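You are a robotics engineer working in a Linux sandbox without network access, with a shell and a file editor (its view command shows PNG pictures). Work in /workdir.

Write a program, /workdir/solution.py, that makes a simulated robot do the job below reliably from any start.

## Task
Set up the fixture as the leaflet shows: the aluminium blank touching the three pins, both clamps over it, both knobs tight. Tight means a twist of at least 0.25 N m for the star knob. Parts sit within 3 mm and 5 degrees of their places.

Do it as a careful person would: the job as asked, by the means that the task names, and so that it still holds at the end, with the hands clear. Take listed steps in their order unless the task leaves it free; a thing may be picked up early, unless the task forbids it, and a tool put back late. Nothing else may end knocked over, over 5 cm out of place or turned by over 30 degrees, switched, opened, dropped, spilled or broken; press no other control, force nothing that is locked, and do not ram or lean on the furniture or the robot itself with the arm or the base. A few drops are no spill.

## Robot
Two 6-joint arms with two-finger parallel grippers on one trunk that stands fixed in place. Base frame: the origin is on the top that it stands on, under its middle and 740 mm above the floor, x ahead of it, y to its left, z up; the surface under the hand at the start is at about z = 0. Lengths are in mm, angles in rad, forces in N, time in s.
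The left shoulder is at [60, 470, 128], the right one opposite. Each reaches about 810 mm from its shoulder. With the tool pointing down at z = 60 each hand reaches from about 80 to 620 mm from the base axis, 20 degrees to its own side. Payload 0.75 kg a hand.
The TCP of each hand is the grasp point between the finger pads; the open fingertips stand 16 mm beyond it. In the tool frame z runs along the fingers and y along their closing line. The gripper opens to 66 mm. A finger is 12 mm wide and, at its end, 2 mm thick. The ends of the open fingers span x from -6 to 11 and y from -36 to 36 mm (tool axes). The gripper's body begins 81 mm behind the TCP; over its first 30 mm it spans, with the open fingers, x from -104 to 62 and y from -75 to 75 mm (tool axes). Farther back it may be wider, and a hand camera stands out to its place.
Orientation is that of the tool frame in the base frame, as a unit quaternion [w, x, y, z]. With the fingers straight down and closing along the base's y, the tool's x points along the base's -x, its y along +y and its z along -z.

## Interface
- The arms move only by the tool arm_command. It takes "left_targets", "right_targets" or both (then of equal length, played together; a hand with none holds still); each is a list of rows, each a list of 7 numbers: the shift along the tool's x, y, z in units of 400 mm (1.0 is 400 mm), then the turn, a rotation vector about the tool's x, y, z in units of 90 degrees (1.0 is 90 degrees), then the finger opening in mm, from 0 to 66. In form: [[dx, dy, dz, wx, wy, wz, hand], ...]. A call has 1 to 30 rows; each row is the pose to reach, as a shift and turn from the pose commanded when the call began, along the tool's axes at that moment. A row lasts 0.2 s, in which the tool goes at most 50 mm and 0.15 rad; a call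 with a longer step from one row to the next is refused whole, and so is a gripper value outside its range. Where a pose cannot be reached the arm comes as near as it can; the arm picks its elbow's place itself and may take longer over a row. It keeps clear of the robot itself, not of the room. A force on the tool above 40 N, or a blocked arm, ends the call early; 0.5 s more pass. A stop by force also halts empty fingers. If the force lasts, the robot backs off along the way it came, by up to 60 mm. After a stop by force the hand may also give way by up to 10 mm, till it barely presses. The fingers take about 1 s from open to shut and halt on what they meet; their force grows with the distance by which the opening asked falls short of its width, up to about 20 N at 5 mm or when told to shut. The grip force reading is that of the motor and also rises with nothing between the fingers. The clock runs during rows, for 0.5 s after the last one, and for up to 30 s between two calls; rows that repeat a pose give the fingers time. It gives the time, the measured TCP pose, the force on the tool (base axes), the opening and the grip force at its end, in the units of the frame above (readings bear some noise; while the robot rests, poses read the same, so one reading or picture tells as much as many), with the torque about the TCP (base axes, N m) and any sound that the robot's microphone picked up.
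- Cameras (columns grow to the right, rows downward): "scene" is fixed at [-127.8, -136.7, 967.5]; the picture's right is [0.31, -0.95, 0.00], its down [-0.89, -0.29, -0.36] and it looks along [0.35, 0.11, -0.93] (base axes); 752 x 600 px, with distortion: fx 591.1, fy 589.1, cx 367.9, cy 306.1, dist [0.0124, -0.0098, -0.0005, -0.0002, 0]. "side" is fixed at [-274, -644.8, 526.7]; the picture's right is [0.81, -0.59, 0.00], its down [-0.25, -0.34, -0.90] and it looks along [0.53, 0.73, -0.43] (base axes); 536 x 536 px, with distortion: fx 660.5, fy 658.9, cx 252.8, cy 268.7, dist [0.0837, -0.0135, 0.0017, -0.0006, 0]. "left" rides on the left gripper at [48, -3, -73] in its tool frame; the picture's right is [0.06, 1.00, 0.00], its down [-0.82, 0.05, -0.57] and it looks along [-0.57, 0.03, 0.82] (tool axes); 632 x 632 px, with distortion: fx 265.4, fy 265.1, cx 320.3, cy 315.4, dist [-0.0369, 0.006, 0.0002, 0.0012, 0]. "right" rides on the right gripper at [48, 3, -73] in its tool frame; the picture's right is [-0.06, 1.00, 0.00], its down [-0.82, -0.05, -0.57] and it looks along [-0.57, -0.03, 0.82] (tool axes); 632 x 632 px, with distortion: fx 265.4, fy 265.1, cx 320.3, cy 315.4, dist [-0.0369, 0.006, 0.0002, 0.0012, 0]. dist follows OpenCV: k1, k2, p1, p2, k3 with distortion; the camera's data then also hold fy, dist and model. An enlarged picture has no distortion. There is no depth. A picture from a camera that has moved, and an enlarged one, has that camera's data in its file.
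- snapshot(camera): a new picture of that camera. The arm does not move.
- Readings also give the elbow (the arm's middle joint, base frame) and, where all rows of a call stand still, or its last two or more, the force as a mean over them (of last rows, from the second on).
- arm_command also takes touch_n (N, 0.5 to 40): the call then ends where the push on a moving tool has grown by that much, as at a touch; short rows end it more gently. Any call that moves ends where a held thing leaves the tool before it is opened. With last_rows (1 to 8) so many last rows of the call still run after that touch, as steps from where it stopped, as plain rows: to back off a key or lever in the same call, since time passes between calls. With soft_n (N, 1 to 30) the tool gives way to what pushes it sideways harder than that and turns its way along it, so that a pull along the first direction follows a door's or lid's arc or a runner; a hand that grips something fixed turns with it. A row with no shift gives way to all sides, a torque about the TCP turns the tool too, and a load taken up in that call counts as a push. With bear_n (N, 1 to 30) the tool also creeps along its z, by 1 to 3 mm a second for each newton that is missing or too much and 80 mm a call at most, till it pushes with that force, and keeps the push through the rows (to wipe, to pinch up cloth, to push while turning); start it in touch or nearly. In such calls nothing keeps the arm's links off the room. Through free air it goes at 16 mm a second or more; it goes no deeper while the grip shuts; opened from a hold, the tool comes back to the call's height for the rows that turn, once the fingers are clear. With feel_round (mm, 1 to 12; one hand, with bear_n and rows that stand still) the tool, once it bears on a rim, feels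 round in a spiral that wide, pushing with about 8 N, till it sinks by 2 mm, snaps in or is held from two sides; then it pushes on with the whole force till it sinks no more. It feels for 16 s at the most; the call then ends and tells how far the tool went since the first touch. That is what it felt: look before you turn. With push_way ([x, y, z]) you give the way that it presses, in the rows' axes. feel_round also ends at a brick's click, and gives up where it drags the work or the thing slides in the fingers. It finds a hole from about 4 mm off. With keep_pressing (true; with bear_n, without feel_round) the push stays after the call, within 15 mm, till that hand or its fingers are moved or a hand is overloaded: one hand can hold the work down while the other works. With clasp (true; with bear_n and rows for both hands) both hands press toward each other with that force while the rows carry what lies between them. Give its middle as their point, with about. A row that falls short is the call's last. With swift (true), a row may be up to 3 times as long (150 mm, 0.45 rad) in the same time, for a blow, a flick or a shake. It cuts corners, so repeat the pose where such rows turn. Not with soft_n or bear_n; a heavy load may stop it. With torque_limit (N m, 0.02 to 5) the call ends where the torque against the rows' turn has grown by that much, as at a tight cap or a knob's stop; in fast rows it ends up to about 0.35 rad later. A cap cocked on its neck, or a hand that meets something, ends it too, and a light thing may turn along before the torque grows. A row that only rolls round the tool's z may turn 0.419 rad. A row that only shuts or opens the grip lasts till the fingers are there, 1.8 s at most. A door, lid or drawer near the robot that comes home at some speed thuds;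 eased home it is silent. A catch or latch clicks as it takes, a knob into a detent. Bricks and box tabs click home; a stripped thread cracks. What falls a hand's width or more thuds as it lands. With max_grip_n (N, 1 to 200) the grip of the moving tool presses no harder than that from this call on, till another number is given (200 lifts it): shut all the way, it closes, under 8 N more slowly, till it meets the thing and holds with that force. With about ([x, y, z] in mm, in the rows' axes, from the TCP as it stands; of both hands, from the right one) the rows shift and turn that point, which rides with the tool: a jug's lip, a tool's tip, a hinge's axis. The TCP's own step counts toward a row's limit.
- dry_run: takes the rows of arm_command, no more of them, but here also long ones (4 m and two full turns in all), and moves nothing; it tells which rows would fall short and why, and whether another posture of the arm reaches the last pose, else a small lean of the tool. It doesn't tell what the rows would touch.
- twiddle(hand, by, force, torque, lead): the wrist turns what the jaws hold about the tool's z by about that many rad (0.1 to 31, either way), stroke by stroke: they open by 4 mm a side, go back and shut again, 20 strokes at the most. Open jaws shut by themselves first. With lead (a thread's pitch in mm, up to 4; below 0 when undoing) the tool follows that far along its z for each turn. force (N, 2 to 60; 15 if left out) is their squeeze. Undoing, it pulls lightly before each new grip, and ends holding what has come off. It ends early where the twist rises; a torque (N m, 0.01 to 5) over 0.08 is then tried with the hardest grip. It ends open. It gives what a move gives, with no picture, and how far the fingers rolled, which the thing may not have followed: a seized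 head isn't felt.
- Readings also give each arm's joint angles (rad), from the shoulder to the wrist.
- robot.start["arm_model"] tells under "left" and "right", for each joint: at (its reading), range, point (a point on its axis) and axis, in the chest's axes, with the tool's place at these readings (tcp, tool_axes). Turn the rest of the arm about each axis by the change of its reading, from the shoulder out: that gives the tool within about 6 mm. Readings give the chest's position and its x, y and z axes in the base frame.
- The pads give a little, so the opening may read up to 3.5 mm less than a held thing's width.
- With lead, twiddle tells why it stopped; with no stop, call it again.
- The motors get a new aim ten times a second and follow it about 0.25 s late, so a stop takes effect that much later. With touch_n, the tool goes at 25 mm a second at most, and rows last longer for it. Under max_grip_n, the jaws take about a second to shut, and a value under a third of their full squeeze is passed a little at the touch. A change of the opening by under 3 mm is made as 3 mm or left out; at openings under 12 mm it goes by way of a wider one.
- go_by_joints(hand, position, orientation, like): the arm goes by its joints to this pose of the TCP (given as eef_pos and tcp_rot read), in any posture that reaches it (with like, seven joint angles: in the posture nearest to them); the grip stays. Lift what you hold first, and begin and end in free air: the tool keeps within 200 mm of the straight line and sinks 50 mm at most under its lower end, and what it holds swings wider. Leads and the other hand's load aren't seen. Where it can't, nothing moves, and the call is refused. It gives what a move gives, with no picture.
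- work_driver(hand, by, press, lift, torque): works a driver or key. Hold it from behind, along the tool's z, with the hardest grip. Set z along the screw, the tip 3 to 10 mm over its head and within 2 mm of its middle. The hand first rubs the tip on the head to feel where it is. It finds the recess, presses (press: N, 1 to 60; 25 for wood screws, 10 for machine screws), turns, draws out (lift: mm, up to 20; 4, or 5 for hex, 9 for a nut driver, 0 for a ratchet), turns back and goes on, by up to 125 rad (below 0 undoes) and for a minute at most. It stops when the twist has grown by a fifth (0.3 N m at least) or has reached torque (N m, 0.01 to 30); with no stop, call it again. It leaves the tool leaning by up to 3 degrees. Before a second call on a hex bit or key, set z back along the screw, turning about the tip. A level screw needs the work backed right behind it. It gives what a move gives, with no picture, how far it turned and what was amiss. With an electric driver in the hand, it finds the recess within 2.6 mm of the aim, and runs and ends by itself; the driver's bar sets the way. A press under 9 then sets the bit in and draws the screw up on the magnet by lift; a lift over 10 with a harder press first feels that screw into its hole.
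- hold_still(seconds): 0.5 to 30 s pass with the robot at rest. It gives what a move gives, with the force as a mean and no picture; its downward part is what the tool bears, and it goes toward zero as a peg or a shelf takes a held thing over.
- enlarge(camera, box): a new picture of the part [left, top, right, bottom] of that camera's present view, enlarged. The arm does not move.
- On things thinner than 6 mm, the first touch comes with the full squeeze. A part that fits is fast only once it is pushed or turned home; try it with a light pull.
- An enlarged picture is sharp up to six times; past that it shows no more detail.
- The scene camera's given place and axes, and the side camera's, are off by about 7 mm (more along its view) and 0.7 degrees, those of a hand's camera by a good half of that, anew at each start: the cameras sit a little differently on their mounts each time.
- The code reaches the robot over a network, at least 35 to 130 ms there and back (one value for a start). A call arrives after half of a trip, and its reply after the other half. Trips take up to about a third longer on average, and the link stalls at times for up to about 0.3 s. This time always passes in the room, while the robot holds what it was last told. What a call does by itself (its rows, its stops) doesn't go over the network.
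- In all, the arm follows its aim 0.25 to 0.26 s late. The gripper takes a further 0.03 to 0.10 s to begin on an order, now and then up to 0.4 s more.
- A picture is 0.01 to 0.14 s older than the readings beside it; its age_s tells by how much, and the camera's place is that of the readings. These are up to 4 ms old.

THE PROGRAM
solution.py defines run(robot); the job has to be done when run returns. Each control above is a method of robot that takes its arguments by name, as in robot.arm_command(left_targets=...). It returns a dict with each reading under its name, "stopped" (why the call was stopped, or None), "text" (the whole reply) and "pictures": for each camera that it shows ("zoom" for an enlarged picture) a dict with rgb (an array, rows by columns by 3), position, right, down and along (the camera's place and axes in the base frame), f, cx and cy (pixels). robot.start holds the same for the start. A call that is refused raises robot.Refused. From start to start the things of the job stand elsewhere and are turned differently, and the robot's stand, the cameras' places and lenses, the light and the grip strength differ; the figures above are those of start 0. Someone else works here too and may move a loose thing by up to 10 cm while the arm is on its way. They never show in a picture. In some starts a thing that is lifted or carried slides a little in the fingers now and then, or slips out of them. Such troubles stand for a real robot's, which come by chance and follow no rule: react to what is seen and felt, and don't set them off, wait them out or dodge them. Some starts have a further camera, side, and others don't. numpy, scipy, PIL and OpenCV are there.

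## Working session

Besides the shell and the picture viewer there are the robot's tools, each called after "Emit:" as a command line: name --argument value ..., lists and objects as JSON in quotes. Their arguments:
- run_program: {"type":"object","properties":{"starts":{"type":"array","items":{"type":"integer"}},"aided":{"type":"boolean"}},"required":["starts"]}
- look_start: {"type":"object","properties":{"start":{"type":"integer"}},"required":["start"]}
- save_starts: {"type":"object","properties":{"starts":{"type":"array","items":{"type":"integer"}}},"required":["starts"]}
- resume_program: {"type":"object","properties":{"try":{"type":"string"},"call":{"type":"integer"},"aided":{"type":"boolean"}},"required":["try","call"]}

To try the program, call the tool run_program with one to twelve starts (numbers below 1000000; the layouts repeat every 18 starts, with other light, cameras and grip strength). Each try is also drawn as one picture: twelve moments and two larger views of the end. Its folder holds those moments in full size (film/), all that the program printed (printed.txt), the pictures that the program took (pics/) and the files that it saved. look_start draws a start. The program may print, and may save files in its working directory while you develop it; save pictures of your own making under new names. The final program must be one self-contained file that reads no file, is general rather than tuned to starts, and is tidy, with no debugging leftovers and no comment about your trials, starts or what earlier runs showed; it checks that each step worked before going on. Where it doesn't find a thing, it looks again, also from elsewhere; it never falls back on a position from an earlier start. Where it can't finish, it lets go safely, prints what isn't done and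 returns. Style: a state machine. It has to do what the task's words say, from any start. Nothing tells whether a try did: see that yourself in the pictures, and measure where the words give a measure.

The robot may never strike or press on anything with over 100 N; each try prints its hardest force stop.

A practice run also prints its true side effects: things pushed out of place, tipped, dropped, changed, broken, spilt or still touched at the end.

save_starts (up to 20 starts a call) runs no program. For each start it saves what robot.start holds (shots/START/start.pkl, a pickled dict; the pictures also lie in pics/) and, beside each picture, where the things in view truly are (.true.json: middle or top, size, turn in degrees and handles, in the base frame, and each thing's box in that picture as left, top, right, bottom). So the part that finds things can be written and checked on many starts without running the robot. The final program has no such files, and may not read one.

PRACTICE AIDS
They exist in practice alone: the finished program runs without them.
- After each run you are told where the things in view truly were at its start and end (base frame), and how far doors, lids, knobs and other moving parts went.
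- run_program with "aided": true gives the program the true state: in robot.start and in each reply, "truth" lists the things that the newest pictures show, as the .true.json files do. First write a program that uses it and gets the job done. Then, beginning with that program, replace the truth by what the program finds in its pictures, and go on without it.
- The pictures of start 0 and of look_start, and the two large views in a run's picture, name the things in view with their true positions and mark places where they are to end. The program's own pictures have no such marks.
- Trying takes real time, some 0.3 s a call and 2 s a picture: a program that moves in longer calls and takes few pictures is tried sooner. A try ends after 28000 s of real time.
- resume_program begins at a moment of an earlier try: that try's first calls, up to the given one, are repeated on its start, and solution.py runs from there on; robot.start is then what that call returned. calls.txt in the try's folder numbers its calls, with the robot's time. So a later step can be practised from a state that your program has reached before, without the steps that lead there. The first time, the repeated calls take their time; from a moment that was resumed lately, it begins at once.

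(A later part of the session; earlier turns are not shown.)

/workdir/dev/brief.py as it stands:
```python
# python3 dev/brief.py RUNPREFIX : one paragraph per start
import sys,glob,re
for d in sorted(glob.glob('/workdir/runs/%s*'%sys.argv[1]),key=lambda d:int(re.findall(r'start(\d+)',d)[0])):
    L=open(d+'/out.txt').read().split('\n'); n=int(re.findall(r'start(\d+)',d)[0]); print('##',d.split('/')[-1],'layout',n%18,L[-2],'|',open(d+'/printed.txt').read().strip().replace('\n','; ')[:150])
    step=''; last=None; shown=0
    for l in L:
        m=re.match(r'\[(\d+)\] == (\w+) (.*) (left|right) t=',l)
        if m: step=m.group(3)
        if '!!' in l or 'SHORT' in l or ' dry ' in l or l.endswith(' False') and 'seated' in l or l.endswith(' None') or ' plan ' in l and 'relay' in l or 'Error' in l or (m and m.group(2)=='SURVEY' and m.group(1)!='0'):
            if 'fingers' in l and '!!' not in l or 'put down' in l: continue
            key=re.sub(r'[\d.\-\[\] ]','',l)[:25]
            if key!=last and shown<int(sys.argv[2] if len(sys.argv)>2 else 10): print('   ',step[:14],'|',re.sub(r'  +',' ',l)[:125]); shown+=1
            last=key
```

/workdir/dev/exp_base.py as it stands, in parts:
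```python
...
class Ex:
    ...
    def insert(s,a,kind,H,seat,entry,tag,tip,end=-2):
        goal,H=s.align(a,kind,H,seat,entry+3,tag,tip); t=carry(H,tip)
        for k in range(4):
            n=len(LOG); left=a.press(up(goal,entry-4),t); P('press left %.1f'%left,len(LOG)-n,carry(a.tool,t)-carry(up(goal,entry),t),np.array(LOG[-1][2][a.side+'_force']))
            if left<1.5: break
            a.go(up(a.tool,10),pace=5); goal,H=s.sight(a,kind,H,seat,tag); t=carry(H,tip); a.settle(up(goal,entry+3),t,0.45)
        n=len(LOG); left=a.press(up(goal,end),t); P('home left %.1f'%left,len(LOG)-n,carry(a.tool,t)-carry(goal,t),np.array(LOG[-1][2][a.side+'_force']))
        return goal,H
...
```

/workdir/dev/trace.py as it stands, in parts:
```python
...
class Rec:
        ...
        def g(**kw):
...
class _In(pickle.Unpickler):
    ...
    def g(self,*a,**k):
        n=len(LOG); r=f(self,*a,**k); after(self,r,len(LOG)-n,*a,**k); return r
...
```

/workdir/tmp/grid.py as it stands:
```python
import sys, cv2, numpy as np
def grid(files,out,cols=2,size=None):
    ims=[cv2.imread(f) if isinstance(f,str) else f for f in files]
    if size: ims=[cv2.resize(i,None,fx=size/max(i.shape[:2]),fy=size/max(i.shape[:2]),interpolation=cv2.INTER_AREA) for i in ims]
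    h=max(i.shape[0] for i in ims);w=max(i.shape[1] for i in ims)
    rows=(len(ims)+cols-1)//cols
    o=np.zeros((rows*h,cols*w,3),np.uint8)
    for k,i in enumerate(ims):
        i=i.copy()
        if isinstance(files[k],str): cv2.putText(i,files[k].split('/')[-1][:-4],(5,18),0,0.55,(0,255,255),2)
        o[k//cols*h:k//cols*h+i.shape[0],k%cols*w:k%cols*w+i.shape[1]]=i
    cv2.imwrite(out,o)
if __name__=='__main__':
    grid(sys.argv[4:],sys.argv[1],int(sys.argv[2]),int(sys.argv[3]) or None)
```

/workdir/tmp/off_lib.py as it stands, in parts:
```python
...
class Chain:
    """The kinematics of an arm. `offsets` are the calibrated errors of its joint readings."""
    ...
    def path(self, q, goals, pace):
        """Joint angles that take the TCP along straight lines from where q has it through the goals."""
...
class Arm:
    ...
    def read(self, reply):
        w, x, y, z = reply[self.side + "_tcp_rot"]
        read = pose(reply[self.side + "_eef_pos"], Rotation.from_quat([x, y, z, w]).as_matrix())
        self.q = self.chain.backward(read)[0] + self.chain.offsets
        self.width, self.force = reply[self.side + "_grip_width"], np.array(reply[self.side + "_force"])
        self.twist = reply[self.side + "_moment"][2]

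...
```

Emit:
run_program --starts '[13,7,3,6,14,16]'

```text
start 13: the program ran to its end; ended at 891 s after 592 calls; force stops 0; side effects: none; picture: runs/018_start13/film.png
truly, at the start (base frame, mm): fixture plate middle [288.0, -50.0, 32.0], turned -90.0 degrees; locating pin middle [164.0, 212.0, 19.0], turned 82.0 degrees; locating pin middle [422.0, 203.0, 19.0], turned -138.0 degrees; locating pin middle [403.0, 137.0, 19.0], turned 79.0 degrees; aluminium blank middle [318.0, 149.0, 10.0], turned -93.0 degrees; strap clamp middle [141.0, -80.0, 7.0], turned -161.0 degrees; strap clamp middle [450.0, -60.0, 7.0], turned -167.0 degrees; star knob middle [420.0, -367.0, 11.0], turned -49.0 degrees; star knob middle [372.0, -284.0, 11.0], turned -113.0 degrees; pin rack middle [248.0, 160.0, 9.0], turned -90.0 degrees; clamp rest middle [275.0, -245.0, 14.0], turned -90.0 degrees; fixture leaflet middle [605.0, -60.0, 133.0], turned -97.0 degrees; brass thumb nut middle [328.0, 380.0, 8.0], turned -90.0 degrees; flanged bush middle [248.0, 380.0, 11.0], turned -90.0 degrees; brass thumb nut middle [338.0, 445.0, 8.0], turned -90.0 degrees; steel roller middle [268.0, 461.0, 20.0], turned -90.0 degrees
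truly, at the end (base frame, mm): fixture plate middle [288.0, -50.0, 32.0], turned -90.0 degrees; locating pin middle [303.0, 25.0, 22.0], turned -147.0 degrees; locating pin middle [333.0, -5.0, 22.0], turned -115.0 degrees; locating pin middle [333.0, -65.0, 22.0], turned 124.0 degrees; aluminium blank middle [299.0, -37.0, 26.0], turned 90.0 degrees; strap clamp middle [254.0, -34.0, 32.0], turned -90.0 degrees; strap clamp middle [304.0, -113.0, 32.0], turned -1.0 degrees; star knob middle [243.0, -35.0, 59.0], turned 50.0 degrees; star knob middle [303.0, -125.0, 59.0], turned 143.0 degrees; steel roller middle [268.0, 461.0, 20.0], turned -90.0 degrees; steel roller middle [268.0, 497.0, 20.0], turned -90.0 degrees; steel roller middle [228.0, 461.0, 20.0], turned -90.0 degrees; steel roller middle [228.0, 497.0, 20.0], turned -90.0 degrees; steel roller middle [268.0, 533.0, 20.0], turned -90.0 degrees; steel roller middle [228.0, 533.0, 20.0], turned -90.0 degrees; steel roller middle [268.0, 569.0, 20.0], turned -90.0 degrees

start 7: the program ran to its end; ended at 1551 s after 1107 calls; force stops 0; side effects: none; picture: runs/018_start7/film.png
truly, at the start (base frame, mm): fixture plate middle [363.0, 76.0, 32.0], turned 170.0 degrees; locating pin middle [190.0, 315.0, 19.0], turned -108.0 degrees; locating pin middle [433.0, 224.0, 19.0], turned -82.0 degrees; locating pin middle [421.0, 274.0, 19.0], turned 108.0 degrees; aluminium blank middle [338.0, 290.0, 10.0], turned -63.0 degrees; strap clamp middle [135.0, 129.0, 7.0], turned 174.0 degrees; strap clamp middle [346.0, -176.0, 12.0], turned -89.0 degrees; star knob middle [323.0, -211.0, 11.0], turned -179.0 degrees; star knob middle [369.0, -267.0, 11.0], turned -158.0 degrees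; clamp rest middle [362.0, -109.0, 14.0], turned -75.0 degrees; pin rack middle [248.0, 260.0, 9.0], turned -90.0 degrees; fixture leaflet middle [623.0, -2.0, 133.0], turned -92.0 degrees; brass thumb nut middle [328.0, 480.0, 8.0], turned -90.0 degrees; flanged bush middle [248.0, 480.0, 11.0], turned -90.0 degrees
truly, at the end (base frame, mm): fixture plate middle [363.0, 76.0, 32.0], turned 170.0 degrees; locating pin middle [434.0, 48.0, 22.0], turned 24.0 degrees; locating pin middle [399.0, 23.0, 22.0], turned -87.0 degrees; locating pin middle [340.0, 34.0, 22.0], turned 1.0 degrees; aluminium blank middle [374.0, 62.0, 26.0], turned -10.0 degrees; strap clamp middle [385.0, 107.0, 32.0], turned 170.0 degrees; strap clamp middle [230.0, -100.0, 35.0], turned -30.0 degrees; star knob middle [323.0, -211.0, 11.0], turned -179.0 degrees; star knob middle [369.0, -267.0, 11.0], turned -158.0 degrees; flanged bush middle [248.0, 480.0, 11.0], turned -90.0 degrees; brass thumb nut middle [328.0, 480.0, 8.0], turned -90.0 degrees; pin rack middle [248.0, 260.0, 9.0], turned -90.0 degrees
Not done: clamp on B6 (the part is not where it was)
Not done: knob tight on D3
Not done: knob tight on B6

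start 3: the program ran to its end; ended at 218 s after 489 calls; force stops 0; side effects: none; picture: runs/018_start3/film.png
truly, at the start (base frame, mm): fixture plate middle [243.0, -62.0, 32.0], turned -174.0 degrees; locating pin middle [297.0, 112.0, 19.0], turned -20.0 degrees; locating pin middle [192.0, 145.0, 19.0], turned -39.0 degrees; locating pin middle [309.0, 54.0, 19.0], turned -157.0 degrees; aluminium blank middle [397.0, 159.0, 10.0], turned 77.0 degrees; strap clamp middle [361.0, -275.0, 7.0], turned 68.0 degrees; strap clamp middle [154.0, -223.0, 12.0], turned 77.0 degrees; star knob middle [432.0, -95.0, 11.0], turned 104.0 degrees; star knob middle [441.0, -211.0, 11.0], turned -84.0 degrees; pin rack middle [248.0, 160.0, 9.0], turned -90.0 degrees; clamp rest middle [201.0, -233.0, 14.0], turned -116.0 degrees; fixture leaflet middle [591.0, -137.0, 133.0], turned -86.0 degrees; brass thumb nut middle [328.0, 380.0, 8.0], turned -90.0 degrees; flanged bush middle [248.0, 380.0, 11.0], turned -90.0 degrees; brass thumb nut middle [338.0, 445.0, 8.0], turned -90.0 degrees; steel roller middle [268.0, 461.0, 20.0], turned -90.0 degrees
truly, at the end (base frame, mm): fixture plate middle [243.0, -62.0, 32.0], turned -174.0 degrees; locating pin middle [297.0, 112.0, 19.0], turned -20.0 degrees; locating pin middle [192.0, 145.0, 19.0], turned -39.0 degrees; locating pin middle [309.0, 54.0, 19.0], turned -157.0 degrees; aluminium blank middle [397.0, 159.0, 10.0], turned 77.0 degrees; strap clamp middle [361.0, -275.0, 7.0], turned 68.0 degrees; strap clamp middle [154.0, -223.0, 12.0], turned 77.0 degrees; star knob middle [432.0, -95.0, 11.0], turned 104.0 degrees; star knob middle [441.0, -211.0, 11.0], turned -84.0 degrees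; steel roller middle [268.0, 461.0, 20.0], turned -90.0 degrees; steel roller middle [268.0, 497.0, 20.0], turned -90.0 degrees; steel roller middle [228.0, 461.0, 20.0], turned -90.0 degrees; steel roller middle [228.0, 497.0, 20.0], turned -90.0 degrees; steel roller middle [268.0, 533.0, 20.0], turned -90.0 degrees; steel roller middle [228.0, 533.0, 20.0], turned -90.0 degrees; roller board middle [248.0, 515.0, 8.0], turned -90.0 degrees
Not done: pin in A2 (there is no way to take the part to its place)
Not done: pin in A4
Not done: pin in B1
Not done: blank against the pins
Not done: clamp on D3
Not done: clamp on B6
Not done: knob tight on D3
Not done: knob tight on B6

start 6: the program ran to its end; ended at 1621 s after 1492 calls; force stops 0; side effects: none; picture: runs/018_start6/film.png
truly, at the start (base frame, mm): fixture plate middle [288.0, 50.0, 32.0], turned -90.0 degrees; locating pin middle [306.0, 363.0, 19.0], turned -41.0 degrees; locating pin middle [127.0, 125.0, 19.0], turned 119.0 degrees; locating pin middle [134.0, -57.0, 19.0], turned 60.0 degrees; aluminium blank middle [468.0, 321.0, 10.0], turned -8.0 degrees; strap clamp middle [415.0, 10.0, 7.0], turned 123.0 degrees; strap clamp middle [418.0, -195.0, 7.0], turned -3.0 degrees; star knob middle [334.0, 198.0, 11.0], turned 177.0 degrees; star knob middle [423.0, -106.0, 11.0], turned 5.0 degrees; clamp rest middle [275.0, -145.0, 14.0], turned -90.0 degrees; pin rack middle [248.0, 260.0, 9.0], turned -90.0 degrees; fixture leaflet middle [598.0, 20.0, 133.0], turned -90.0 degrees; brass thumb nut middle [328.0, 480.0, 8.0], turned -90.0 degrees; flanged bush middle [248.0, 480.0, 11.0], turned -90.0 degrees; brass thumb nut middle [338.0, 545.0, 8.0], turned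 -90.0 degrees; steel roller middle [268.0, 561.0, 20.0], turned -90.0 degrees
truly, at the end (base frame, mm): fixture plate middle [288.0, 50.0, 32.0], turned -90.0 degrees; locating pin middle [333.0, 95.0, 22.0], turned 5.0 degrees; locating pin middle [303.0, 125.0, 22.0], turned -124.0 degrees; locating pin middle [333.0, 35.0, 22.0], turned 168.0 degrees; aluminium blank middle [299.0, 63.0, 26.0], turned 90.0 degrees; strap clamp middle [254.0, 64.0, 32.0], turned -90.0 degrees; strap clamp middle [303.0, -13.0, 32.0], turned 0.0 degrees; star knob middle [243.0, 65.0, 66.0], turned 37.0 degrees; star knob middle [154.0, 3.0, 11.0], turned -180.0 degrees; flanged bush middle [248.0, 480.0, 11.0], turned -90.0 degrees; brass thumb nut middle [328.0, 480.0, 8.0], turned -90.0 degrees; steel roller middle [268.0, 561.0, 20.0], turned -90.0 degrees; steel roller middle [228.0, 561.0, 20.0], turned -90.0 degrees; brass thumb nut middle [338.0, 545.0, 8.0], turned -90.0 degrees; steel roller middle [268.0, 597.0, 20.0], turned -90.0 degrees; steel roller middle [228.0, 597.0, 20.0], turned -90.0 degrees
Not done: knob tight on D3 (the part is not in its place)
Not done: knob tight on B6

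start 14: the program ran to its end; ended at 2288 s after 1709 calls; force stops 0; side effects: none; picture: runs/018_start14/film.png
truly, at the start (base frame, mm): fixture plate middle [207.0, -54.0, 32.0], turned 79.0 degrees; locating pin middle [185.0, 179.0, 19.0], turned -155.0 degrees; locating pin middle [76.0, -49.0, 19.0], turned -167.0 degrees; locating pin middle [466.0, 49.0, 19.0], turned -106.0 degrees; aluminium blank middle [104.0, 235.0, 10.0], turned 92.0 degrees; strap clamp middle [330.0, -350.0, 7.0], turned 170.0 degrees; strap clamp middle [416.0, -436.0, 7.0], turned -171.0 degrees; star knob middle [394.0, 17.0, 11.0], turned -18.0 degrees; star knob middle [466.0, -281.0, 11.0], turned 93.0 degrees; pin rack middle [248.0, 160.0, 9.0], turned -90.0 degrees; fixture leaflet middle [590.0, -4.0, 133.0], turned -91.0 degrees; clamp rest middle [363.0, -262.0, 14.0], turned -99.0 degrees; flanged bush middle [248.0, 380.0, 11.0], turned -90.0 degrees; brass thumb nut middle [328.0, 380.0, 8.0], turned -90.0 degrees
truly, at the end (base frame, mm): fixture plate middle [207.0, -54.0, 32.0], turned 79.0 degrees; locating pin middle [178.0, -125.0, 22.0], turned 133.0 degrees; locating pin middle [154.0, -90.0, 22.0], turned 46.0 degrees; locating pin middle [165.0, -31.0, 22.0], turned -67.0 degrees; aluminium blank middle [193.0, -65.0, 26.0], turned 79.0 degrees; strap clamp middle [204.0, 11.0, 32.0], turned 169.0 degrees; strap clamp middle [237.0, -76.0, 32.0], turned 78.0 degrees; star knob middle [206.0, 22.0, 66.0], turned -65.0 degrees; star knob middle [248.0, -77.0, 59.0], turned 67.0 degrees; steel roller middle [268.0, 461.0, 20.0], turned -90.0 degrees; steel roller middle [268.0, 497.0, 20.0], turned -90.0 degrees; steel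 roller middle [228.0, 461.0, 20.0], turned -90.0 degrees; steel roller middle [228.0, 497.0, 20.0], turned -90.0 degrees; steel roller middle [268.0, 533.0, 20.0], turned -90.0 degrees; steel roller middle [228.0, 533.0, 20.0], turned -90.0 degrees; steel roller middle [268.0, 569.0, 20.0], turned -90.0 degrees
Not done: knob tight on B6 (the plate or the part was not found)

start 16: the program ran to its end; ended at 731 s after 887 calls; force stops 0; side effects: none; picture: runs/018_start16/film.png
truly, at the start (base frame, mm): fixture plate middle [288.0, 100.0, 32.0], turned -90.0 degrees; locating pin middle [494.0, 397.0, 19.0], turned -98.0 degrees; locating pin middle [217.0, 426.0, 19.0], turned 108.0 degrees; locating pin middle [120.0, 137.0, 19.0], turned 12.0 degrees; aluminium blank middle [380.0, 337.0, 10.0], turned -177.0 degrees; strap clamp middle [426.0, 157.0, 7.0], turned -165.0 degrees; strap clamp middle [322.0, -100.0, 15.0], turned -47.0 degrees; star knob middle [402.0, 5.0, 11.0], turned -174.0 degrees; star knob middle [130.0, -7.0, 11.0], turned -159.0 degrees; clamp rest middle [332.0, -121.0, 14.0], turned -112.0 degrees; brass thumb nut middle [328.0, 530.0, 8.0], turned -90.0 degrees; flanged bush middle [248.0, 530.0, 11.0], turned -90.0 degrees; pin rack middle [248.0, 310.0, 9.0], turned -90.0 degrees; fixture leaflet middle [569.0, 30.0, 133.0], turned -89.0 degrees; brass thumb nut middle [338.0, 595.0, 8.0], turned -90.0 degrees; steel roller middle [268.0, 611.0, 20.0], turned -90.0 degrees
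truly, at the end (base frame, mm): fixture plate middle [288.0, 100.0, 32.0], turned -90.0 degrees; locating pin middle [333.0, 145.0, 22.0], turned -79.0 degrees; locating pin middle [333.0, 85.0, 22.0], turned 104.0 degrees; locating pin middle [303.0, 175.0, 22.0], turned 101.0 degrees; aluminium blank middle [299.0, 114.0, 26.0], turned -90.0 degrees; strap clamp middle [254.0, 116.0, 32.0], turned -91.0 degrees; strap clamp middle [302.0, 36.0, 32.0], turned 0.0 degrees; star knob middle [148.0, 60.0, 11.0], turned 61.0 degrees; star knob middle [130.0, -7.0, 11.0], turned -159.0 degrees; flanged bush middle [248.0, 530.0, 11.0], turned -90.0 degrees; brass thumb nut middle [328.0, 530.0, 8.0], turned -90.0 degrees; steel roller middle [268.0, 611.0, 20.0], turned -90.0 degrees; steel roller middle [228.0, 611.0, 20.0], turned -90.0 degrees; brass thumb nut middle [338.0, 595.0, 8.0], turned -90.0 degrees; steel roller middle [268.0, 647.0, 20.0], turned -90.0 degrees; steel roller middle [228.0, 647.0, 20.0], turned -90.0 degrees
Not done: knob tight on D3 (there is no way to take the part to its place)
Not done: knob tight on B6
```

```bash
cd /workdir; python3 dev/brief.py 018 9
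```

```text
## 018_start3 layout 3 [489] cpu 61 | Not done: pin in A2 (there is no way to take the part to its place); Not done: pin in A4; Not done: pin in B1; Not done: blank against the pins; Not d
    pin in A2 | [43] dry right hand would fall short: row 6, 7 (row 6: the arm would meet the other arm; short by 95.0 mm and 0.157 rad; no c
    pin in A2 | [67] !! Trouble there is no way to take the part to its place
    pin in A2 | [73] dry right hand would fall short: row 6, 7 (row 6: the arm would meet the other arm; short by 94.0 mm and 0.157 rad; no c
    pin in A2 | [97] !! Trouble there is no way to take the part to its place
    pin in A2 | [103] dry right hand would fall short: row 6, 7 (row 6: the arm would meet the other arm; short by 88.0 mm and 0.175 rad; no 
    pin in A2 | [127] !! Trouble there is no way to take the part to its place
    pin in A2 | [133] dry right hand would fall short: row 6, 7 (row 6: the arm would meet the other arm; short by 88.0 mm and 0.175 rad; no 
    pin in A2 | [157] !! Trouble there is no way to take the part to its place
    pin in A2 | [163] dry right hand would fall short: row 6, 7 (row 6: the arm would meet the other arm; short by 88.0 mm and 0.175 rad; no 
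## 018_start6 layout 6 [1492] cpu 65 | Not done: knob tight on D3 (the part is not in its place); Not done: knob tight on B6
    knob tight on  | [484] !! Trouble the fingers did not close on the knob
    knob tight on  | [487] seated knob tight on D3 0.25 share 0.87 [-0.2 0.1 0.8 -0. -0. -1.7] None
    knob tight on  | [490] !! Trouble the part is not in its place
    knob tight on  | [503] plan right relay w 33 o 55 c 0 tilt 0 at [ 416.5 -108.5 26.6] q [ 0.8 0.7 1.3 -0. 1.2 -0.4] effort 0.1
    knob tight on  | [540] dry left hand would fall short: row 6, 7 (row 6: the arm would meet the other arm; short by 119.0 mm and 0.175 rad; no 
    knob tight on  | [563] plan right relay w 33 o 55 c 0 tilt 0 at [149.7 0.9 26.6] q [ 1.4 0.6 1.4 -0. 1.1 0.3] effort 0.1
    knob tight on  | [602] dry left hand would fall short: row 6, 7 (row 6: the arm would meet the other arm; short by 119.0 mm and 0.175 rad; no 
    knob tight on  | [625] plan right relay w 33 o 55 c 0 tilt 0 at [149.3 -0.3 26.8] q [ 1.4 0.6 1.4 -0. 1.1 0.3] effort 0.1
    knob tight on  | [661] dry left hand would fall short: row 6, 7 (row 6: the arm would meet the other arm; short by 109.0 mm and 0.227 rad; no 
## 018_start7 layout 7 [1107] cpu 62 | Not done: clamp on B6 (the part is not where it was); Not done: knob tight on D3; Not done: knob tight on B6
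    pin in B1 | [142] !! Trouble the part is not where it was
    pin in B1 | [148] == SURVEY pin in B1 left t=227
    clamp on D3 | [269] dry right hand would fall short: row 5, 6, 7 (row 5: the arm would meet the other arm; short by 18.0 mm and 0.035 rad; 
    clamp on D3 | [271] plan left relay w 24 o 46 c 4 tilt 18 at [131.2 109.7 23.7] q [ 1.4 0.4 1.7 -0.1 1.3 2.9] effort 5.5
    clamp on B6 | [359] plan right relay w 12 o 21 c 0 tilt 47 at [ 350.4 -186.4 20.9] q [ 0.6 0.8 1.3 0.4 1.8 -2.6] effort 25.7
## 018_start13 layout 13 [592] cpu 39 | 
    blank against  | [202] !! Trouble the part is not where it was
    clamp on D3 | [268] dry right hand would fall short: row 6, 7 (row 6: the arm would meet the other arm; short by 78.0 mm and 0.244 rad; no 
     | [588] seated pin in B1 0.50 share 0.64 [-0. 0.6 -1.1 0. -0.5 -0. ] None
     | [588] seated knob tight on B6 0.11 share 0.85 [-0. 0.1 -2.4 -0. -0. -5.8] None
## 018_start14 layout 14 [1709] cpu 130 | Not done: knob tight on B6 (the plate or the part was not found)
    pin in A2 | [45] dry right hand would fall short: row 5, 6, 7 (row 5: the arm would meet the other arm; short by 21.0 mm and 0.017 rad; n
    pin in A2 | [131] seated pin in A2 0.00 share 0.02 [ 0. 0. -0. -0. -0. 0.] None
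    pin in A2 | [135] !! Trouble the part is not in its place
    pin in A2 | [143] dry left hand would fall short: row 6, 7 (row 6: the arm would meet the other arm; short by 111.0 mm and 0.157 rad; no 
    pin in A2 | [148] plan right relay w 16 o 25 c 0 tilt 33 at [130.1 -65.9 34.9] q [ 1.4 0.7 1.2 -0. 1.7 -0.6] effort 6.1
    pin in A2 | [151] !! Trouble there is no way to take the part to its place
    pin in A2 | [158] dry left hand would fall short: row 6, 7 (row 6: the arm would meet the other arm; short by 114.0 mm and 0.175 rad; no 
    pin in A2 | [161] plan right relay w 16 o 38 c 2 tilt 29 at [135.2 -80.2 35.6] q [ 1.5 0.6 1.5 -0.2 1.5 2.7] effort 6.0
    pin in A2 | [538] !! Stopped stopped in row 6 (right hand): the held thing left the tool; the commanded pose is now the measured one
## 018_start16 layout 16 [887] cpu 50 | Not done: knob tight on D3 (there is no way to take the part to its place); Not done: knob tight on B6
    blank against  | [181] !! Trouble the part is not where it was
    clamp on D3 | [237] plan left relay w 24 o 46 c 4 tilt 11 at [423.7 172.8 35. ] q [ 0.6 0.4 1.7 0.2 0.9 -0.9] effort 0.9
    knob tight on  | [376] dry left hand would fall short: row 6, 7 (row 6: the arm would meet the other arm; short by 100.0 mm and 0.436 rad; no 
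    knob tight on  | [393] plan right relay w 38 o 60 c 0 tilt 0 at [397.9 1.2 25.8] q [ 1. 1. 0.7 -0.1 1.4 -1.7] effort 1.3
    knob tight on  | [440] dry left hand would fall short: row 6, 7 (row 6: the arm would meet the other arm; short by 108.0 mm and 0.349 rad; no 
    knob tight on  | [464] !! Trouble there is no way to take the part to its place
    knob tight on  | [470] dry left hand would fall short: row 5, 6, 7 (row 5: the arm would meet the other arm; short by 11.0 mm and 0.035 rad; n
    knob tight on  | [494] !! Trouble there is no way to take the part to its place
    knob tight on  | [500] dry left hand would fall short: row 5, 6, 7 (row 5: the arm would meet the other arm; short by 12.0 mm and 0.035 rad; n
```

```bash
cd /workdir && sed -n '/^\[13[0-9]\]/,/^\[148\]/p' runs/018_start7/out.txt | cut -c1-170 | tail -12;  sed -n '/LOCATE clamp on B6/,$p' runs/018_start7/out.txt | grep -v "settle\|== RELAY\|== GRASP\|== LOC" | cut -c1-170 | head -60
```

```text
[134]  seated pin in A4 0.74 share 0.95 [-0.3 -0.2 -0.7 -0.6  0.4 -0. ] True
[134] == NEXT pin in A4 left t=203
[134] == LOCATE pin in B1 left t=203
[138]  parts pin [('upright', 186, 316, 25, 0.69, '')]
[138] == GRASP pin in B1 left t=209
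[139]  plan left direct w 16 o 38 c 0 tilt 15 at [184.8 315.6  37.9] q [ 0.7 -0.1  2.5  0.2  1.  -2.5] effort 1.0
[142]  parts pin [('upright', 186, 315, 24, 0.49, '')]
[142] !! Trouble the part is not where it was
[142] == RECOVER pin in B1 left t=218
[144] == NEXT pin in B1 left t=221
[144] == LOCATE pin in B1 left t=221
[148]  parts pin [('upright', 184, 316, 25, 0.61, '')]
[357]  parts clamp [('left', 343, -176, 11, 0.8, '')]
[359]  put down (array([ 238. , -166.1,   24. ]), array([1., 0., 0.]))
[359]  plan right relay w 12 o 21 c 0 tilt 47 at [ 350.4 -186.4   20.9] q [ 0.6  0.8  1.3  0.4  1.8 -2.6] effort 25.7
[362]  parts clamp [('left', 344, -176, 14, 0.89, '')]
[376]  press 12 [-0.8 -0.3 -0.6] strain 0.0 F [-3.1 -3.   1.3]
[379]  load 0.98 [-0.3  0.   0.3  0.3 -0.4 -0.1] vs plan [ 0.5 -0.   0.3 -0.1  0.  -0.2] w 11.9
[380]  put down (array([ 238. , -166.1,   24. ]), array([1., 0., 0.]))
[382]  load 0.99 [ 0.2 -0.1 -0.1  0.   0.1  0.2] vs plan [ 0.6 -0.1  0.2 -0.1  0.2 -0. ] w 11.9
[389]  press 4 [ 0.4 -0.3  9.2] strain 4.8 F [-1.6 -0.5 10.8]
[396]  parts clamp [('heel', 229, -181, 35, 0.9, '')]
[398]  put down (array([238. , -86.1,  24. ]), array([1., 0., 0.]))
[398]  plan right relay w 24 o 46 c 0 tilt 29 at [ 222.6 -192.3   42.4] q [ 1.1 -0.1  2.5 -0.   0.2  0. ] effort 6.2
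[401]  parts clamp [('heel', 229, -181, 35, 0.95, '')]
[416]  press 15 [ 0.3 -1.1 -0.9] strain 0.0 F [ 0.3 -1.6  2.4]
[420]  load 0.90 [-0.4  0.4  0.4  0.1  0.7 -0.1] vs plan [-1.3 -0.1 -0.1  0.3  0.5 -0.2] w 23.5
[421]  put down (array([238. , -86.1,  24. ]), array([1., 0., 0.]))
[423]  load 0.93 [ 0.  -0.1 -0.2  0.1 -0.6  0.2] vs plan [-1.3 -0.2 -0.4  0.4 -0.   0. ] w 23.5
[432]  press 5 [0.9 2.8 8.1] strain 4.8 F [ 0.1 -0.3  7.4]
[439]  parts clamp [('heel', 229, -98, 35, 0.92, '')]
[441]  put down (array([238. , -66.1,  24. ]), array([1., 0., 0.]))
[441]  plan right relay w 24 o 46 c 0 tilt 29 at [ 222.8 -109.7   42.4] q [ 1.2  0.1  2.3 -0.3  0.3  0.4] effort 1.3
[444]  parts clamp [('heel', 230, -97, 35, 0.95, '')]
[459]  press 15 [-0.5  0.3 -0.6] strain 0.0 F [-0.2  1.6  2.6]
[462]  load 0.90 [13.2 -0.4  6.1 -0.1 20.9 -0.2] vs plan [ 2.3 -0.1  2.9 -0.1  0.7  0.2] w 23.5
[463]  put down (array([238. , -86.1,  24. ]), array([1., 0., 0.]))
[465]  load 0.95 [-0.   0.1  0.3 -0.1  0.5 -0.1] vs plan [ 2.3 -0.1  3.2 -0.2  1.2  0.1] w 23.5
[471]  press 4 [0.9 2.  7.8] strain 5.0 F [-1.6 -6.3  6.2]
[478]  parts clamp [('heel', 229, -98, 35, 0.91, '')]
[480]  put down (array([238. , -66.1,  24. ]), array([1., 0., 0.]))
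[480]  plan right relay w 24 o 46 c 0 tilt 29 at [ 222.6 -109.8   42.5] q [ 1.2  0.1  2.3 -0.3  0.3  0.4] effort 1.3
[483]  parts clamp [('heel', 230, -98, 35, 0.95, '')]
[498]  press 15 [-0.5 -0.1 -0.9] strain 0.0 F [-0.3  2.4  2.5]
[501]  load 0.93 [-0.1 -0.1 -0.3 -0.3 -0.  -0.4] vs plan [-0.3 -0.2 -0.2 -0.3 -0.   0.3] w 23.5
[502]  put down (array([238. , -86.1,  24. ]), array([1., 0., 0.]))
[504]  load 0.93 [-0.   0.1  0.3 -0.2  0.7 -0.2] vs plan [-0.3 -0.   0.2 -0.4  0.7  0.1] w 23.5
[510]  press 4 [1.6 2.9 8.1] strain 5.0 F [-0.1  0.4  5.9]
[517]  parts clamp [('heel', 231, -99, 34, 0.9, '')]
[519]  put down (array([238. , -86.1,  24. ]), array([1., 0., 0.]))
[519]  plan right relay w 24 o 46 c 0 tilt 30 at [ 223.8 -110.4   42. ] q [ 1.2  0.1  2.3 -0.3  0.3  0.4] effort 1.3
[522]  parts clamp [('heel', 231, -99, 35, 0.95, '')]
[536]  press 14 [-0.3  0.4  0.2] strain 0.0 F [1.3 0.8 2.4]
[539]  load 0.93 [-0.5  2.3  0.2  0.   0.6  0. ] vs plan [-0.1 -0.3  1.1  0.4  0.7  0.2] w 23.5
[540]  put down (array([238. , -86.1,  24. ]), array([1., 0., 0.]))
[542]  load 0.95 [ 0.  -0.  -0.6  0.  -1.3  0.1] vs plan [-0.1 -0.3  0.5  0.5 -0.6  0.3] w 23.5
[549]  press 4 [ 0.1  0.9 11.8] strain 5.3 F [0.1 1.6 6.2]
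[556]  parts clamp [('heel', 229, -101, 35, 0.92, '')]
[558]  put down (array([238. , -66.1,  24. ]), array([1., 0., 0.]))
[558]  plan right relay w 24 o 46 c 0 tilt 29 at [ 222.4 -112.6   42.3] q [ 1.2  0.1  2.3 -0.3  0.3  0.4] effort 1.3
[561]  parts clamp [('heel', 229, -101, 35, 0.95, '')]
[576]  press 14 [-0.3 -0.5 -0.1] strain 0.0 F [0.5 1.6 3. ]
[579]  load 0.92 [-0.2 -0.2 -0.3 -0.2  0.1 -0.4] vs plan [-0.5  0.   0.7 -0.4 -0.   0.1] w 23.5
[580]  put down (array([238. , -86.1,  24. ]), array([1., 0., 0.]))
[582]  load 0.96 [-0.   0.   0.1 -0.   0.2 -0.1] vs plan [-0.6  0.   0.9 -0.4  0.2  0. ] w 23.5
[588]  press 4 [1.  2.2 8. ] strain 5.0 F [ 0.8 -3.3 10.9]
[595]  parts clamp [('heel', 230, -99, 34, 0.9, '')]
[597]  put down (array([238. , -86.1,  24. ]), array([1., 0., 0.]))
[597]  plan right relay w 24 o 46 c 0 tilt 29 at [ 223.2 -110.4   41.9] q [ 1.2  0.1  2.3 -0.3  0.3  0.4] effort 1.3
[600]  parts clamp [('heel', 231, -98, 35, 0.95, '')]
[614]  press 14 [ 0.5 -0.5  0.2] strain 0.0 F [0.7 1.2 3.5]
[617]  load 0.91 [ 0.   0.6 -0.2  0.2  0.   0.4] vs plan [ 0.3 -0.3  0.8  0.3 -0.2  0.2] w 23.5
```

```bash
cd /workdir/runs && python3 ../tmp/grid.py ../tmp/g.png 3 560 018_start7/n0138_find.jpg 018_start7/n0142_find.jpg 018_start7/n0148_find.jpg 018_start13/n0202_find.jpg 018_start16/n0181_find.jpg 018_start6/n0487_seated_knob.jpg; grep -B6 -A6 "not where" 018_start13/out.txt | cut -c1-150;  grep -B4 -A5 "not where" 018_start16/out.txt | cut -c1-150; sed -n '/^\[46[0-9]\]/,/^\[490\]/p' 018_start6/out.txt | cut -c1-150 | tail -22
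```

```text
[194]  parts blank []
[194]  parts blank []
[198]  parts blank [('upright', 324, 150, 21, 0.97, '')]
[198] == GRASP blank against the pins left t=292
[199]  plan left direct w 52 o 61 c 0 tilt 0 at [324.3 153.6  25.7] q [0.9 0.4 1.8 0.  1.  2.4] effort 6.1
[202]  parts blank []
[202] !! Trouble the part is not where it was
[202] == RECOVER blank against the pins left t=297
[204] == NEXT blank against the pins left t=300
[204] == LOCATE blank against the pins left t=300
[208]  parts blank [('upright', 384, 142, 21, 0.94, '')]
[208] == GRASP blank against the pins left t=305
[209]  plan left direct w 52 o 66.0 c 0 tilt 0 at [382.9 138.5  26.1] q [ 0.8  0.5  1.6 -0.   1.1 -0.9] effort 0.1
[177]  parts blank [('upright', 385, 333, 18, 0.98, '')]
[177] == GRASP blank against the pins left t=263
[178]  plan left direct w 52 o 66.0 c 0 tilt 0 at [389.  333.   23.5] q [0.4 0.2 2.  0.  0.9 0.4] effort 0.0
[181]  parts blank []
[181] !! Trouble the part is not where it was
[181] == RECOVER blank against the pins left t=269
[183] == NEXT blank against the pins left t=272
[183] == LOCATE blank against the pins left t=272
[187]  parts blank [('upright', 339, 248, 19, 0.83, '')]
[187] == GRASP blank against the pins left t=275
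[465]  roll 0.07 -> 2.04 twist -0.09 w 32.1 [-3.2  5.3  0.1]
[466]  roll 0.07 -> 2.12 twist -0.06 w 32.1 [-2.5  6.8  0. ]
[467]  roll 0.07 -> 2.19 twist -0.04 w 32.1 [-2.4  3.5  1.2]
[468]  roll 0.07 -> 2.26 twist -0.03 w 32.1 [-2.9  3.5 -0.3]
[469]  roll 0.07 -> 2.32 twist -0.05 w 32.1 [-0.9  1.4  1.5]
[470]  roll 0.07 -> 2.39 twist -0.04 w 32.1 [-1.4  3.3  2. ]
[471]  roll 0.07 -> 2.47 twist -0.05 w 32.1 [-1.3  2.3  1.5]
[472]  roll 0.07 -> 2.53 twist -0.09 w 32.1 [-1.4  2.   1.7]
[473]  roll 0.07 -> 2.61 twist -0.06 w 32.1 [-0.3 -1.2  1.8]
[474]  roll 0.07 -> 2.68 twist -0.02 w 32.1 [-0.9 -0.9  3.2]
[475]  roll 0.07 -> 2.75 twist -0.07 w 32.1 [-0.8 -1.1  3.4]
[476]  roll 0.07 -> 2.82 twist -0.09 w 32.1 [-0.2 -1.1  3.4]
[477]  roll 0.07 -> 2.88 twist -0.03 w 32.1 [-0.3 -0.4  2. ]
[479]  roll -1.05 -> 1.84 twist 0.11 w 55.0 [-1.4  1.4  0.1]
[480]  plate 0.72 322 [ 0.7 -0.4 -0.2  0.2  0.2  0.2]
[483]  settle 3 [ 0.  -0.3  2.5]
[484] !! Trouble the fingers did not close on the knob
[484] == RECOVER knob tight on D3 left t=682
[486] == VERIFY knob tight on D3 left t=685
[487]  plate 0.85 303 [-0.2 -0.5  0.2 -0.1 -0.  -0. ]
[487]  seated knob tight on D3 0.25 share 0.87 [-0.2  0.1  0.8 -0.  -0.  -1.7] None
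[490]  plate 0.91 345 [-0.5  0.3 -0.2  0.  -0.1 -0.1]
```

View /workdir/tmp/g.png

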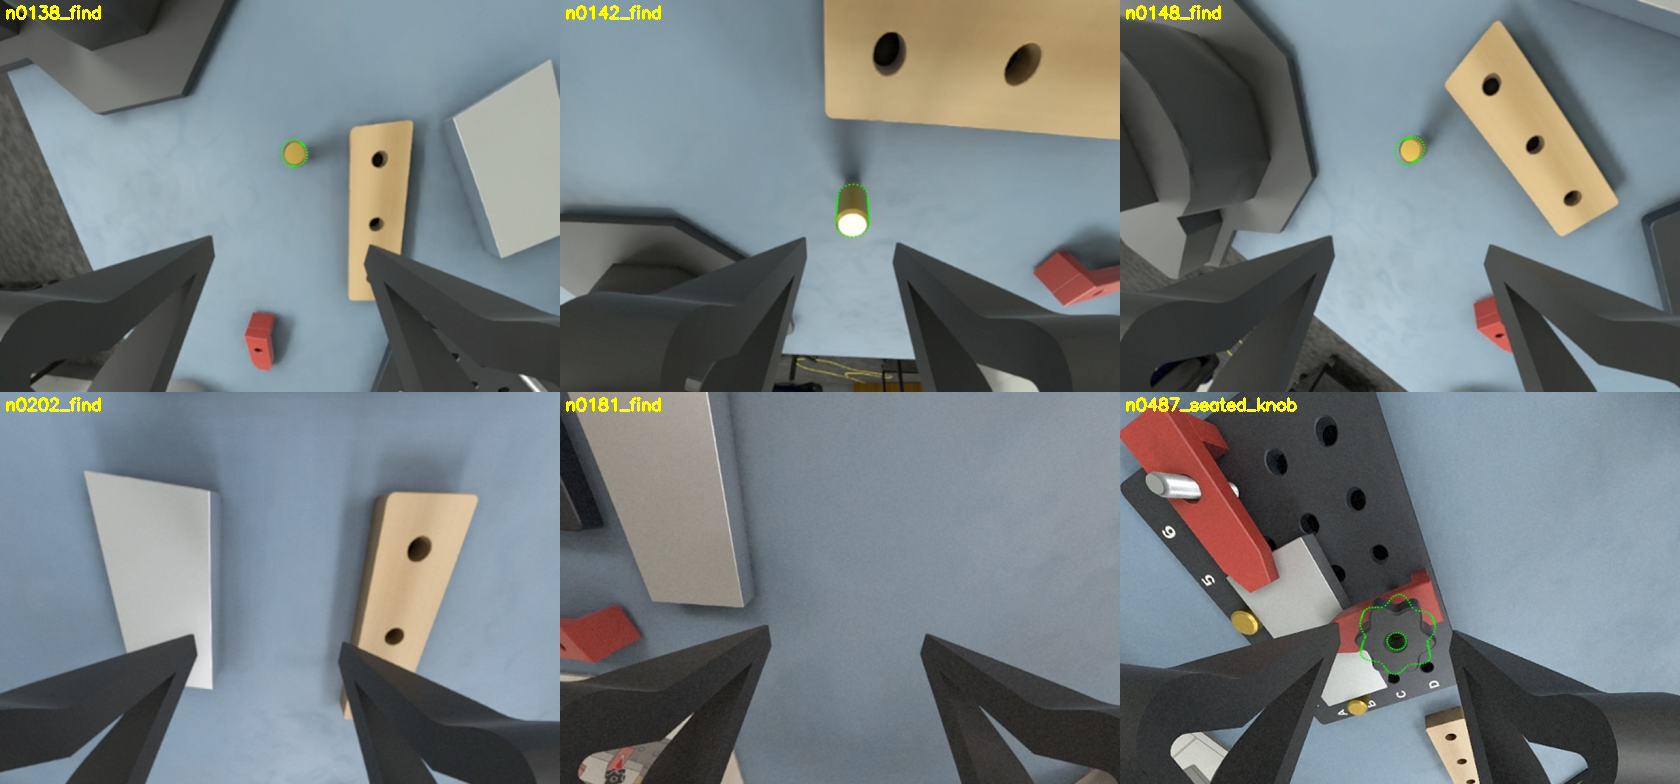

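```bash
cd /workdir && cat > tmp/t3.py <<'EOF'
exec(open('dev/dbg.py').read())
st=pickle.load(open('shots/0/start.pkl','rb'))
for s in ('left','right'):
    c=Chain(st,s); print(s,c.axes@c.home[:3,2],c.limits.T)
EOF
python3 tmp/t3.py; sed -n '/== SEAT pin in A2/,/^\[200\]/p' runs/018_start14/out.txt | grep -v "dry\|== " | cut -c1-150 | head -75
```

```text
left [ 1.    0.    0.    0.26  0.   -1.  ] [[-3.05 -1.82  0.03 -3.05 -1.83 -3.05]
 [ 3.05  1.22  3.11  3.05  2.2   3.05]]
right [-1.    0.    0.   -0.22 -0.    1.  ] [[-3.05 -1.82  0.03 -3.05 -1.83 -3.05]
 [ 3.05  1.22  3.11  3.05  2.2   3.05]]
[82]  load 1.00 [-0.  -0.   0.1 -0.  -0.1 -0. ] vs plan [ 1.9 -0.3 -1.9  0.6  1.8  0.3] w 14.7
[82]  plate 0.88 378 [ 0.2 -0.2  0.6  0.4  0.   0.1]
[83]  settle 1 [-0.6 -0.   0.3]
[84]  load 1.00 [ 1.5 -0.1 -0.6  0.2  0.2  0.1] vs plan [ -9.6  -0.4  -5.7   0.7 -17.9   0.4] w 14.7
[84]  plate 0.78 493 [ 0.2 -0.7  0.2  0.2  0.   0. ]
[89]  settle 5 [-0.5  0.4  0.1]
[96]  press 7 [-0.4  0.5  2.9] strain 11.1 F [0.3 7.3 4.4]
[99]  load 1.00 [ 0.1 -0.4 -0.1  0.3  0.1  0. ] vs plan [ -9.5  -0.8  -5.9   1.  -17.8   0.4] w 14.7
[99]  plate 0.94 529 [ 0.5 -1.2  0.4  0.2 -0.1  0.2]
[105]  settle 6 [ 0.4 -0.4 -0.3]
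[112]  press 7 [-0.2 -0.7  2.6] strain 11.4 F [ 1.2 -6.   8.2]
[115]  load 0.98 [-2.2  0.7  4.  -0.4 -0.  -0.4] vs plan [-11.7  -0.   -1.8   0.5 -17.9   0. ] w 14.7
[115]  plate 0.91 519 [ 0.2 -0.6  0.3  0.1 -0.1  0.1]
[120]  settle 5 [ 0.1 -0.5  0.5]
[125]  press 5 [-1.   1.2 -1.7] strain 2.3 F [-1.4  6.3  1.1]
[127]  press 2 [ 0.5 -2.8  9. ] strain 6.8 F [ 0.  -0.4  8.2]
[131]  plate 0.90 346 [ 0.  -0.8  0.4 -0.   0.   0.1]
[131]  seated pin in A2 0.00 share 0.02 [ 0.  0. -0. -0. -0.  0.] None
[135]  plate 0.87 441 [-0.5  0.9 -0.1  0.1  0.1 -0.1]
[135]  seated pin in A2 0.00 share 0.01 [ 0.  0.  0. -0. -0. -0.] None
[135] !! Trouble the part is not in its place
[142]  parts pin [('side', 133, -76, 23, 0.76, '')]
[145]  put down None
[146]  put down None
[148]  put down (array([350., -60.,   0.]), array([0., 0., 1.]))
[148]  plan right relay w 16 o 25 c 0 tilt 33 at [130.1 -65.9  34.9] q [ 1.4  0.7  1.2 -0.   1.7 -0.6] effort 6.1
[151]  parts pin [('side', 129, -76, 8, 0.79, '')]
[151] !! Trouble there is no way to take the part to its place
[157]  parts pin [('side', 133, -75, 23, 0.85, '')]
[161]  put down (array([362.5, -78.3,   8. ]), array([1., 0., 0.]))
[161]  plan right relay w 16 o 38 c 2 tilt 29 at [135.2 -80.2  35.6] q [ 1.5  0.6  1.5 -0.2  1.5  2.7] effort 6.0
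[165]  parts pin [('side', 132, -75, 23, 0.88, '')]
[165]  settle 0 [ 0.8  0.7 -0. ]
[175]  press 10 [ 0.3  0.  -1.1] strain 0.6 F [-1.3 -1.6  3.9]
[175]  settle 0 [ 0.3  0.  -0.1]
[178]  load 0.86 [-0.2  1.4 -0.5 -0.1 -1.1 -0.1] vs plan [ 1.5 -0.5  0.1  0.1 -0.8  0.1] w 14.7
[179]  put down (array([362.5, -78.3,   8. ]), array([1., 0., 0.]))
[182]  load 1.00 [ 0.1  0.2  0.1 -0.2  0.4 -0.5] vs plan [ 1.6 -0.2  0.2 -0.1 -0.4 -0.3] w 14.7
[184]  settle 2 [ 0.1 -0.3 -0.6]
[189]  press 5 [1.3 0.8 6.2] strain 5.0 F [-4.1 -3.7  6.5]
[196]  parts pin [('side', 351, -101, 7, 0.78, '')]
[198]  put down (array([382.5, -58.3,   8. ]), array([-1., -0.,  0.]))
[198]  plan right relay w 16 o 38 c 0 tilt 30 at [ 349.6 -104.6   19.6] q [ 0.9  0.3  2.   0.4  0.3 -0.5] effort 2.2
[201]  parts pin [('side', 351, -100, 6, 0.8, '')]
[203]  settle 2 [1.  0.6 2.1]
[215]  press 12 [-0.4  0.4 -0.9] strain 0.0 F [ 1.1 -1.1  3.5]
[215]  settle 0 [-0.4  0.4  0.1]
[218]  load 1.00 [-0.8  0.   0.3  0.3 -0.2  0.6] vs plan [-1.5 -0.2  1.9  0.  -0.2 -0.2] w 14.7
[219]  put down (array([362.5, -78.3,   8. ]), array([-1., -0.,  0.]))
[221]  load 1.00 [-0.1 -0.1  0.   0.1 -0.2  0.2] vs plan [-1.6 -0.2  1.9  0.1 -0.4  0. ] w 14.7
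[224]  settle 3 [-0.5 -0.3 -1.2]
[229]  press 5 [0.9 1.8 6.3] strain 5.0 F [-1.3  0.6  7.7]
[236]  parts pin [('side', 352, -100, 7, 0.76, '')]
[238]  put down (array([382.5, -58.3,   8. ]), array([1., 0., 0.]))
[238]  plan right relay w 16 o 38 c 0 tilt 30 at [ 349.8 -103.4   19.6] q [ 0.9  0.3  2.   0.4  0.3 -0.5] effort 1.9
[241]  parts pin [('side', 351, -99, 6, 0.81, '')]
[241]  settle 0 [-0.3 -0.2  0. ]
[253]  press 12 [-0.8  0.5  0.3] strain 0.0 F [0.9 1.2 2.8]
[255]  settle 2 [ 0.7 -0.1 -0.1]
[258]  load 1.00 [-0.1 -1.8 -0.   0.3  1.1  0.1] vs plan [ 2.5 -0.   1.9 -0.   0.9 -0.1] w 14.7
[259]  put down (array([382.5, -78.3,   8. ]), array([1., 0., 0.]))
[261]  load 1.00 [-0.  -0.   0.1  0.   0.   0. ] vs plan [ 2.5 -0.   2.  -0.   0.9 -0.1] w 14.7
[264]  settle 3 [-0.9 -0.  -0.3]
[268]  press 4 [1.1 1.7 7.2] strain 4.5 F [-1.6 -1.7  7.9]
[275]  parts pin [('side', 372, -100, 7, 0.77, '')]
[277]  put down (array([382.5, -58.3,   8. ]), array([1., 0., 0.]))
[277]  plan right relay w 16 o 38 c 0 tilt 30 at [ 369.8 -103.1   19.6] q [ 0.8  0.3  2.   0.3  0.3 -0.4] effort 1.3
[280]  parts pin [('side', 372, -98, 6, 0.8, '')]
[283]  settle 3 [ 0.4 -0.3  0.7]
[295]  press 12 [-0.2 -0.8 -1.1] strain 0.0 F [-0.9  0.5  2.5]
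[295]  settle 0 [-0.2 -0.8 -0.1]
[298]  load 1.00 [ 0.2 -0.3  0.2 -0.2  0.9 -0.3] vs plan [ 1.2 -0.1  2.4 -0.3  1.   0.3] w 14.7
[299]  put down (array([382.5, -58.3,   8. ]), array([1., 0., 0.]))
[301]  load 1.00 [ 1.5  0.1  2.1 -0.2  4.  -0.3] vs plan [ 2.8  0.   4.5 -0.5  5.   0. ] w 14.7
[303]  settle 2 [-0.4  0.5 -0.6]
```

```bash
cd /workdir && sed -n '/LOCATE pin in A2/,/^\[84\]/p' runs/018_start14/out.txt | grep -v "parts" | cut -c1-150 | tail -20; cd runs/018_start14; ls n00[6-9]*load* n01[01]*load*; python3 - <<'EOF'
import sys,glob,cv2; sys.path.insert(0,'/workdir/tmp'); from grid import grid
fs=sorted(glob.glob('n00[6-9]*load*')+glob.glob('n01[01]*load*'))
grid([cv2.resize(cv2.imread(f)[250:500,290:500],None,fx=1.5,fy=1.5,interpolation=cv2.INTER_CUBIC) for f in fs],'/workdir/tmp/g.png',6)
EOF
```

```text
[1676]  no plate
[1678]  no plate
[1680]  plate 0.78 300 [ 0.5  0.9 -0.6 -0.1 -0.3  0.2]
[1682]  plate 0.93 230 [ 0.5 -2.1 -2.3 -0.8  0.1  0. ]
[1684]  plate 0.82 142 [ 1.5 -2.6 -4.1  2.2 -1.2  0.7]
[1686]  no plate
[1689]  no plate
[1691]  no plate
[1693]  plate 0.74 356 [-0.2 -0.2  0.1 -0.3 -0.1 -0.1]
[1695]  plate 0.96 274 [ 0.3  0.3  0.3  0.2 -0.2 -0. ]
[1697]  plate 0.67 233 [-0.3  0.7 -1.4  0.6  0.8 -0.2]
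[1699]  no plate
[1699] == CALIBRATE knob tight on B6 right t=2265
[1699] == NEXT knob tight on B6 right t=2265
[1699] == LOCATE knob tight on B6 right t=2265
[1703] == LOCATE knob tight on B6 left t=2276
[1707] == LOCATE knob tight on B6 left t=2282
[1707] == SURVEY knob tight on B6 left t=2282
[1707] == GIVE_UP knob tight on B6 left t=2282
[1709] cpu 130
n0077_load.jpg
n0082_load.jpg
n0084_load.jpg
n0099_load.jpg
n0115_load.jpg
```

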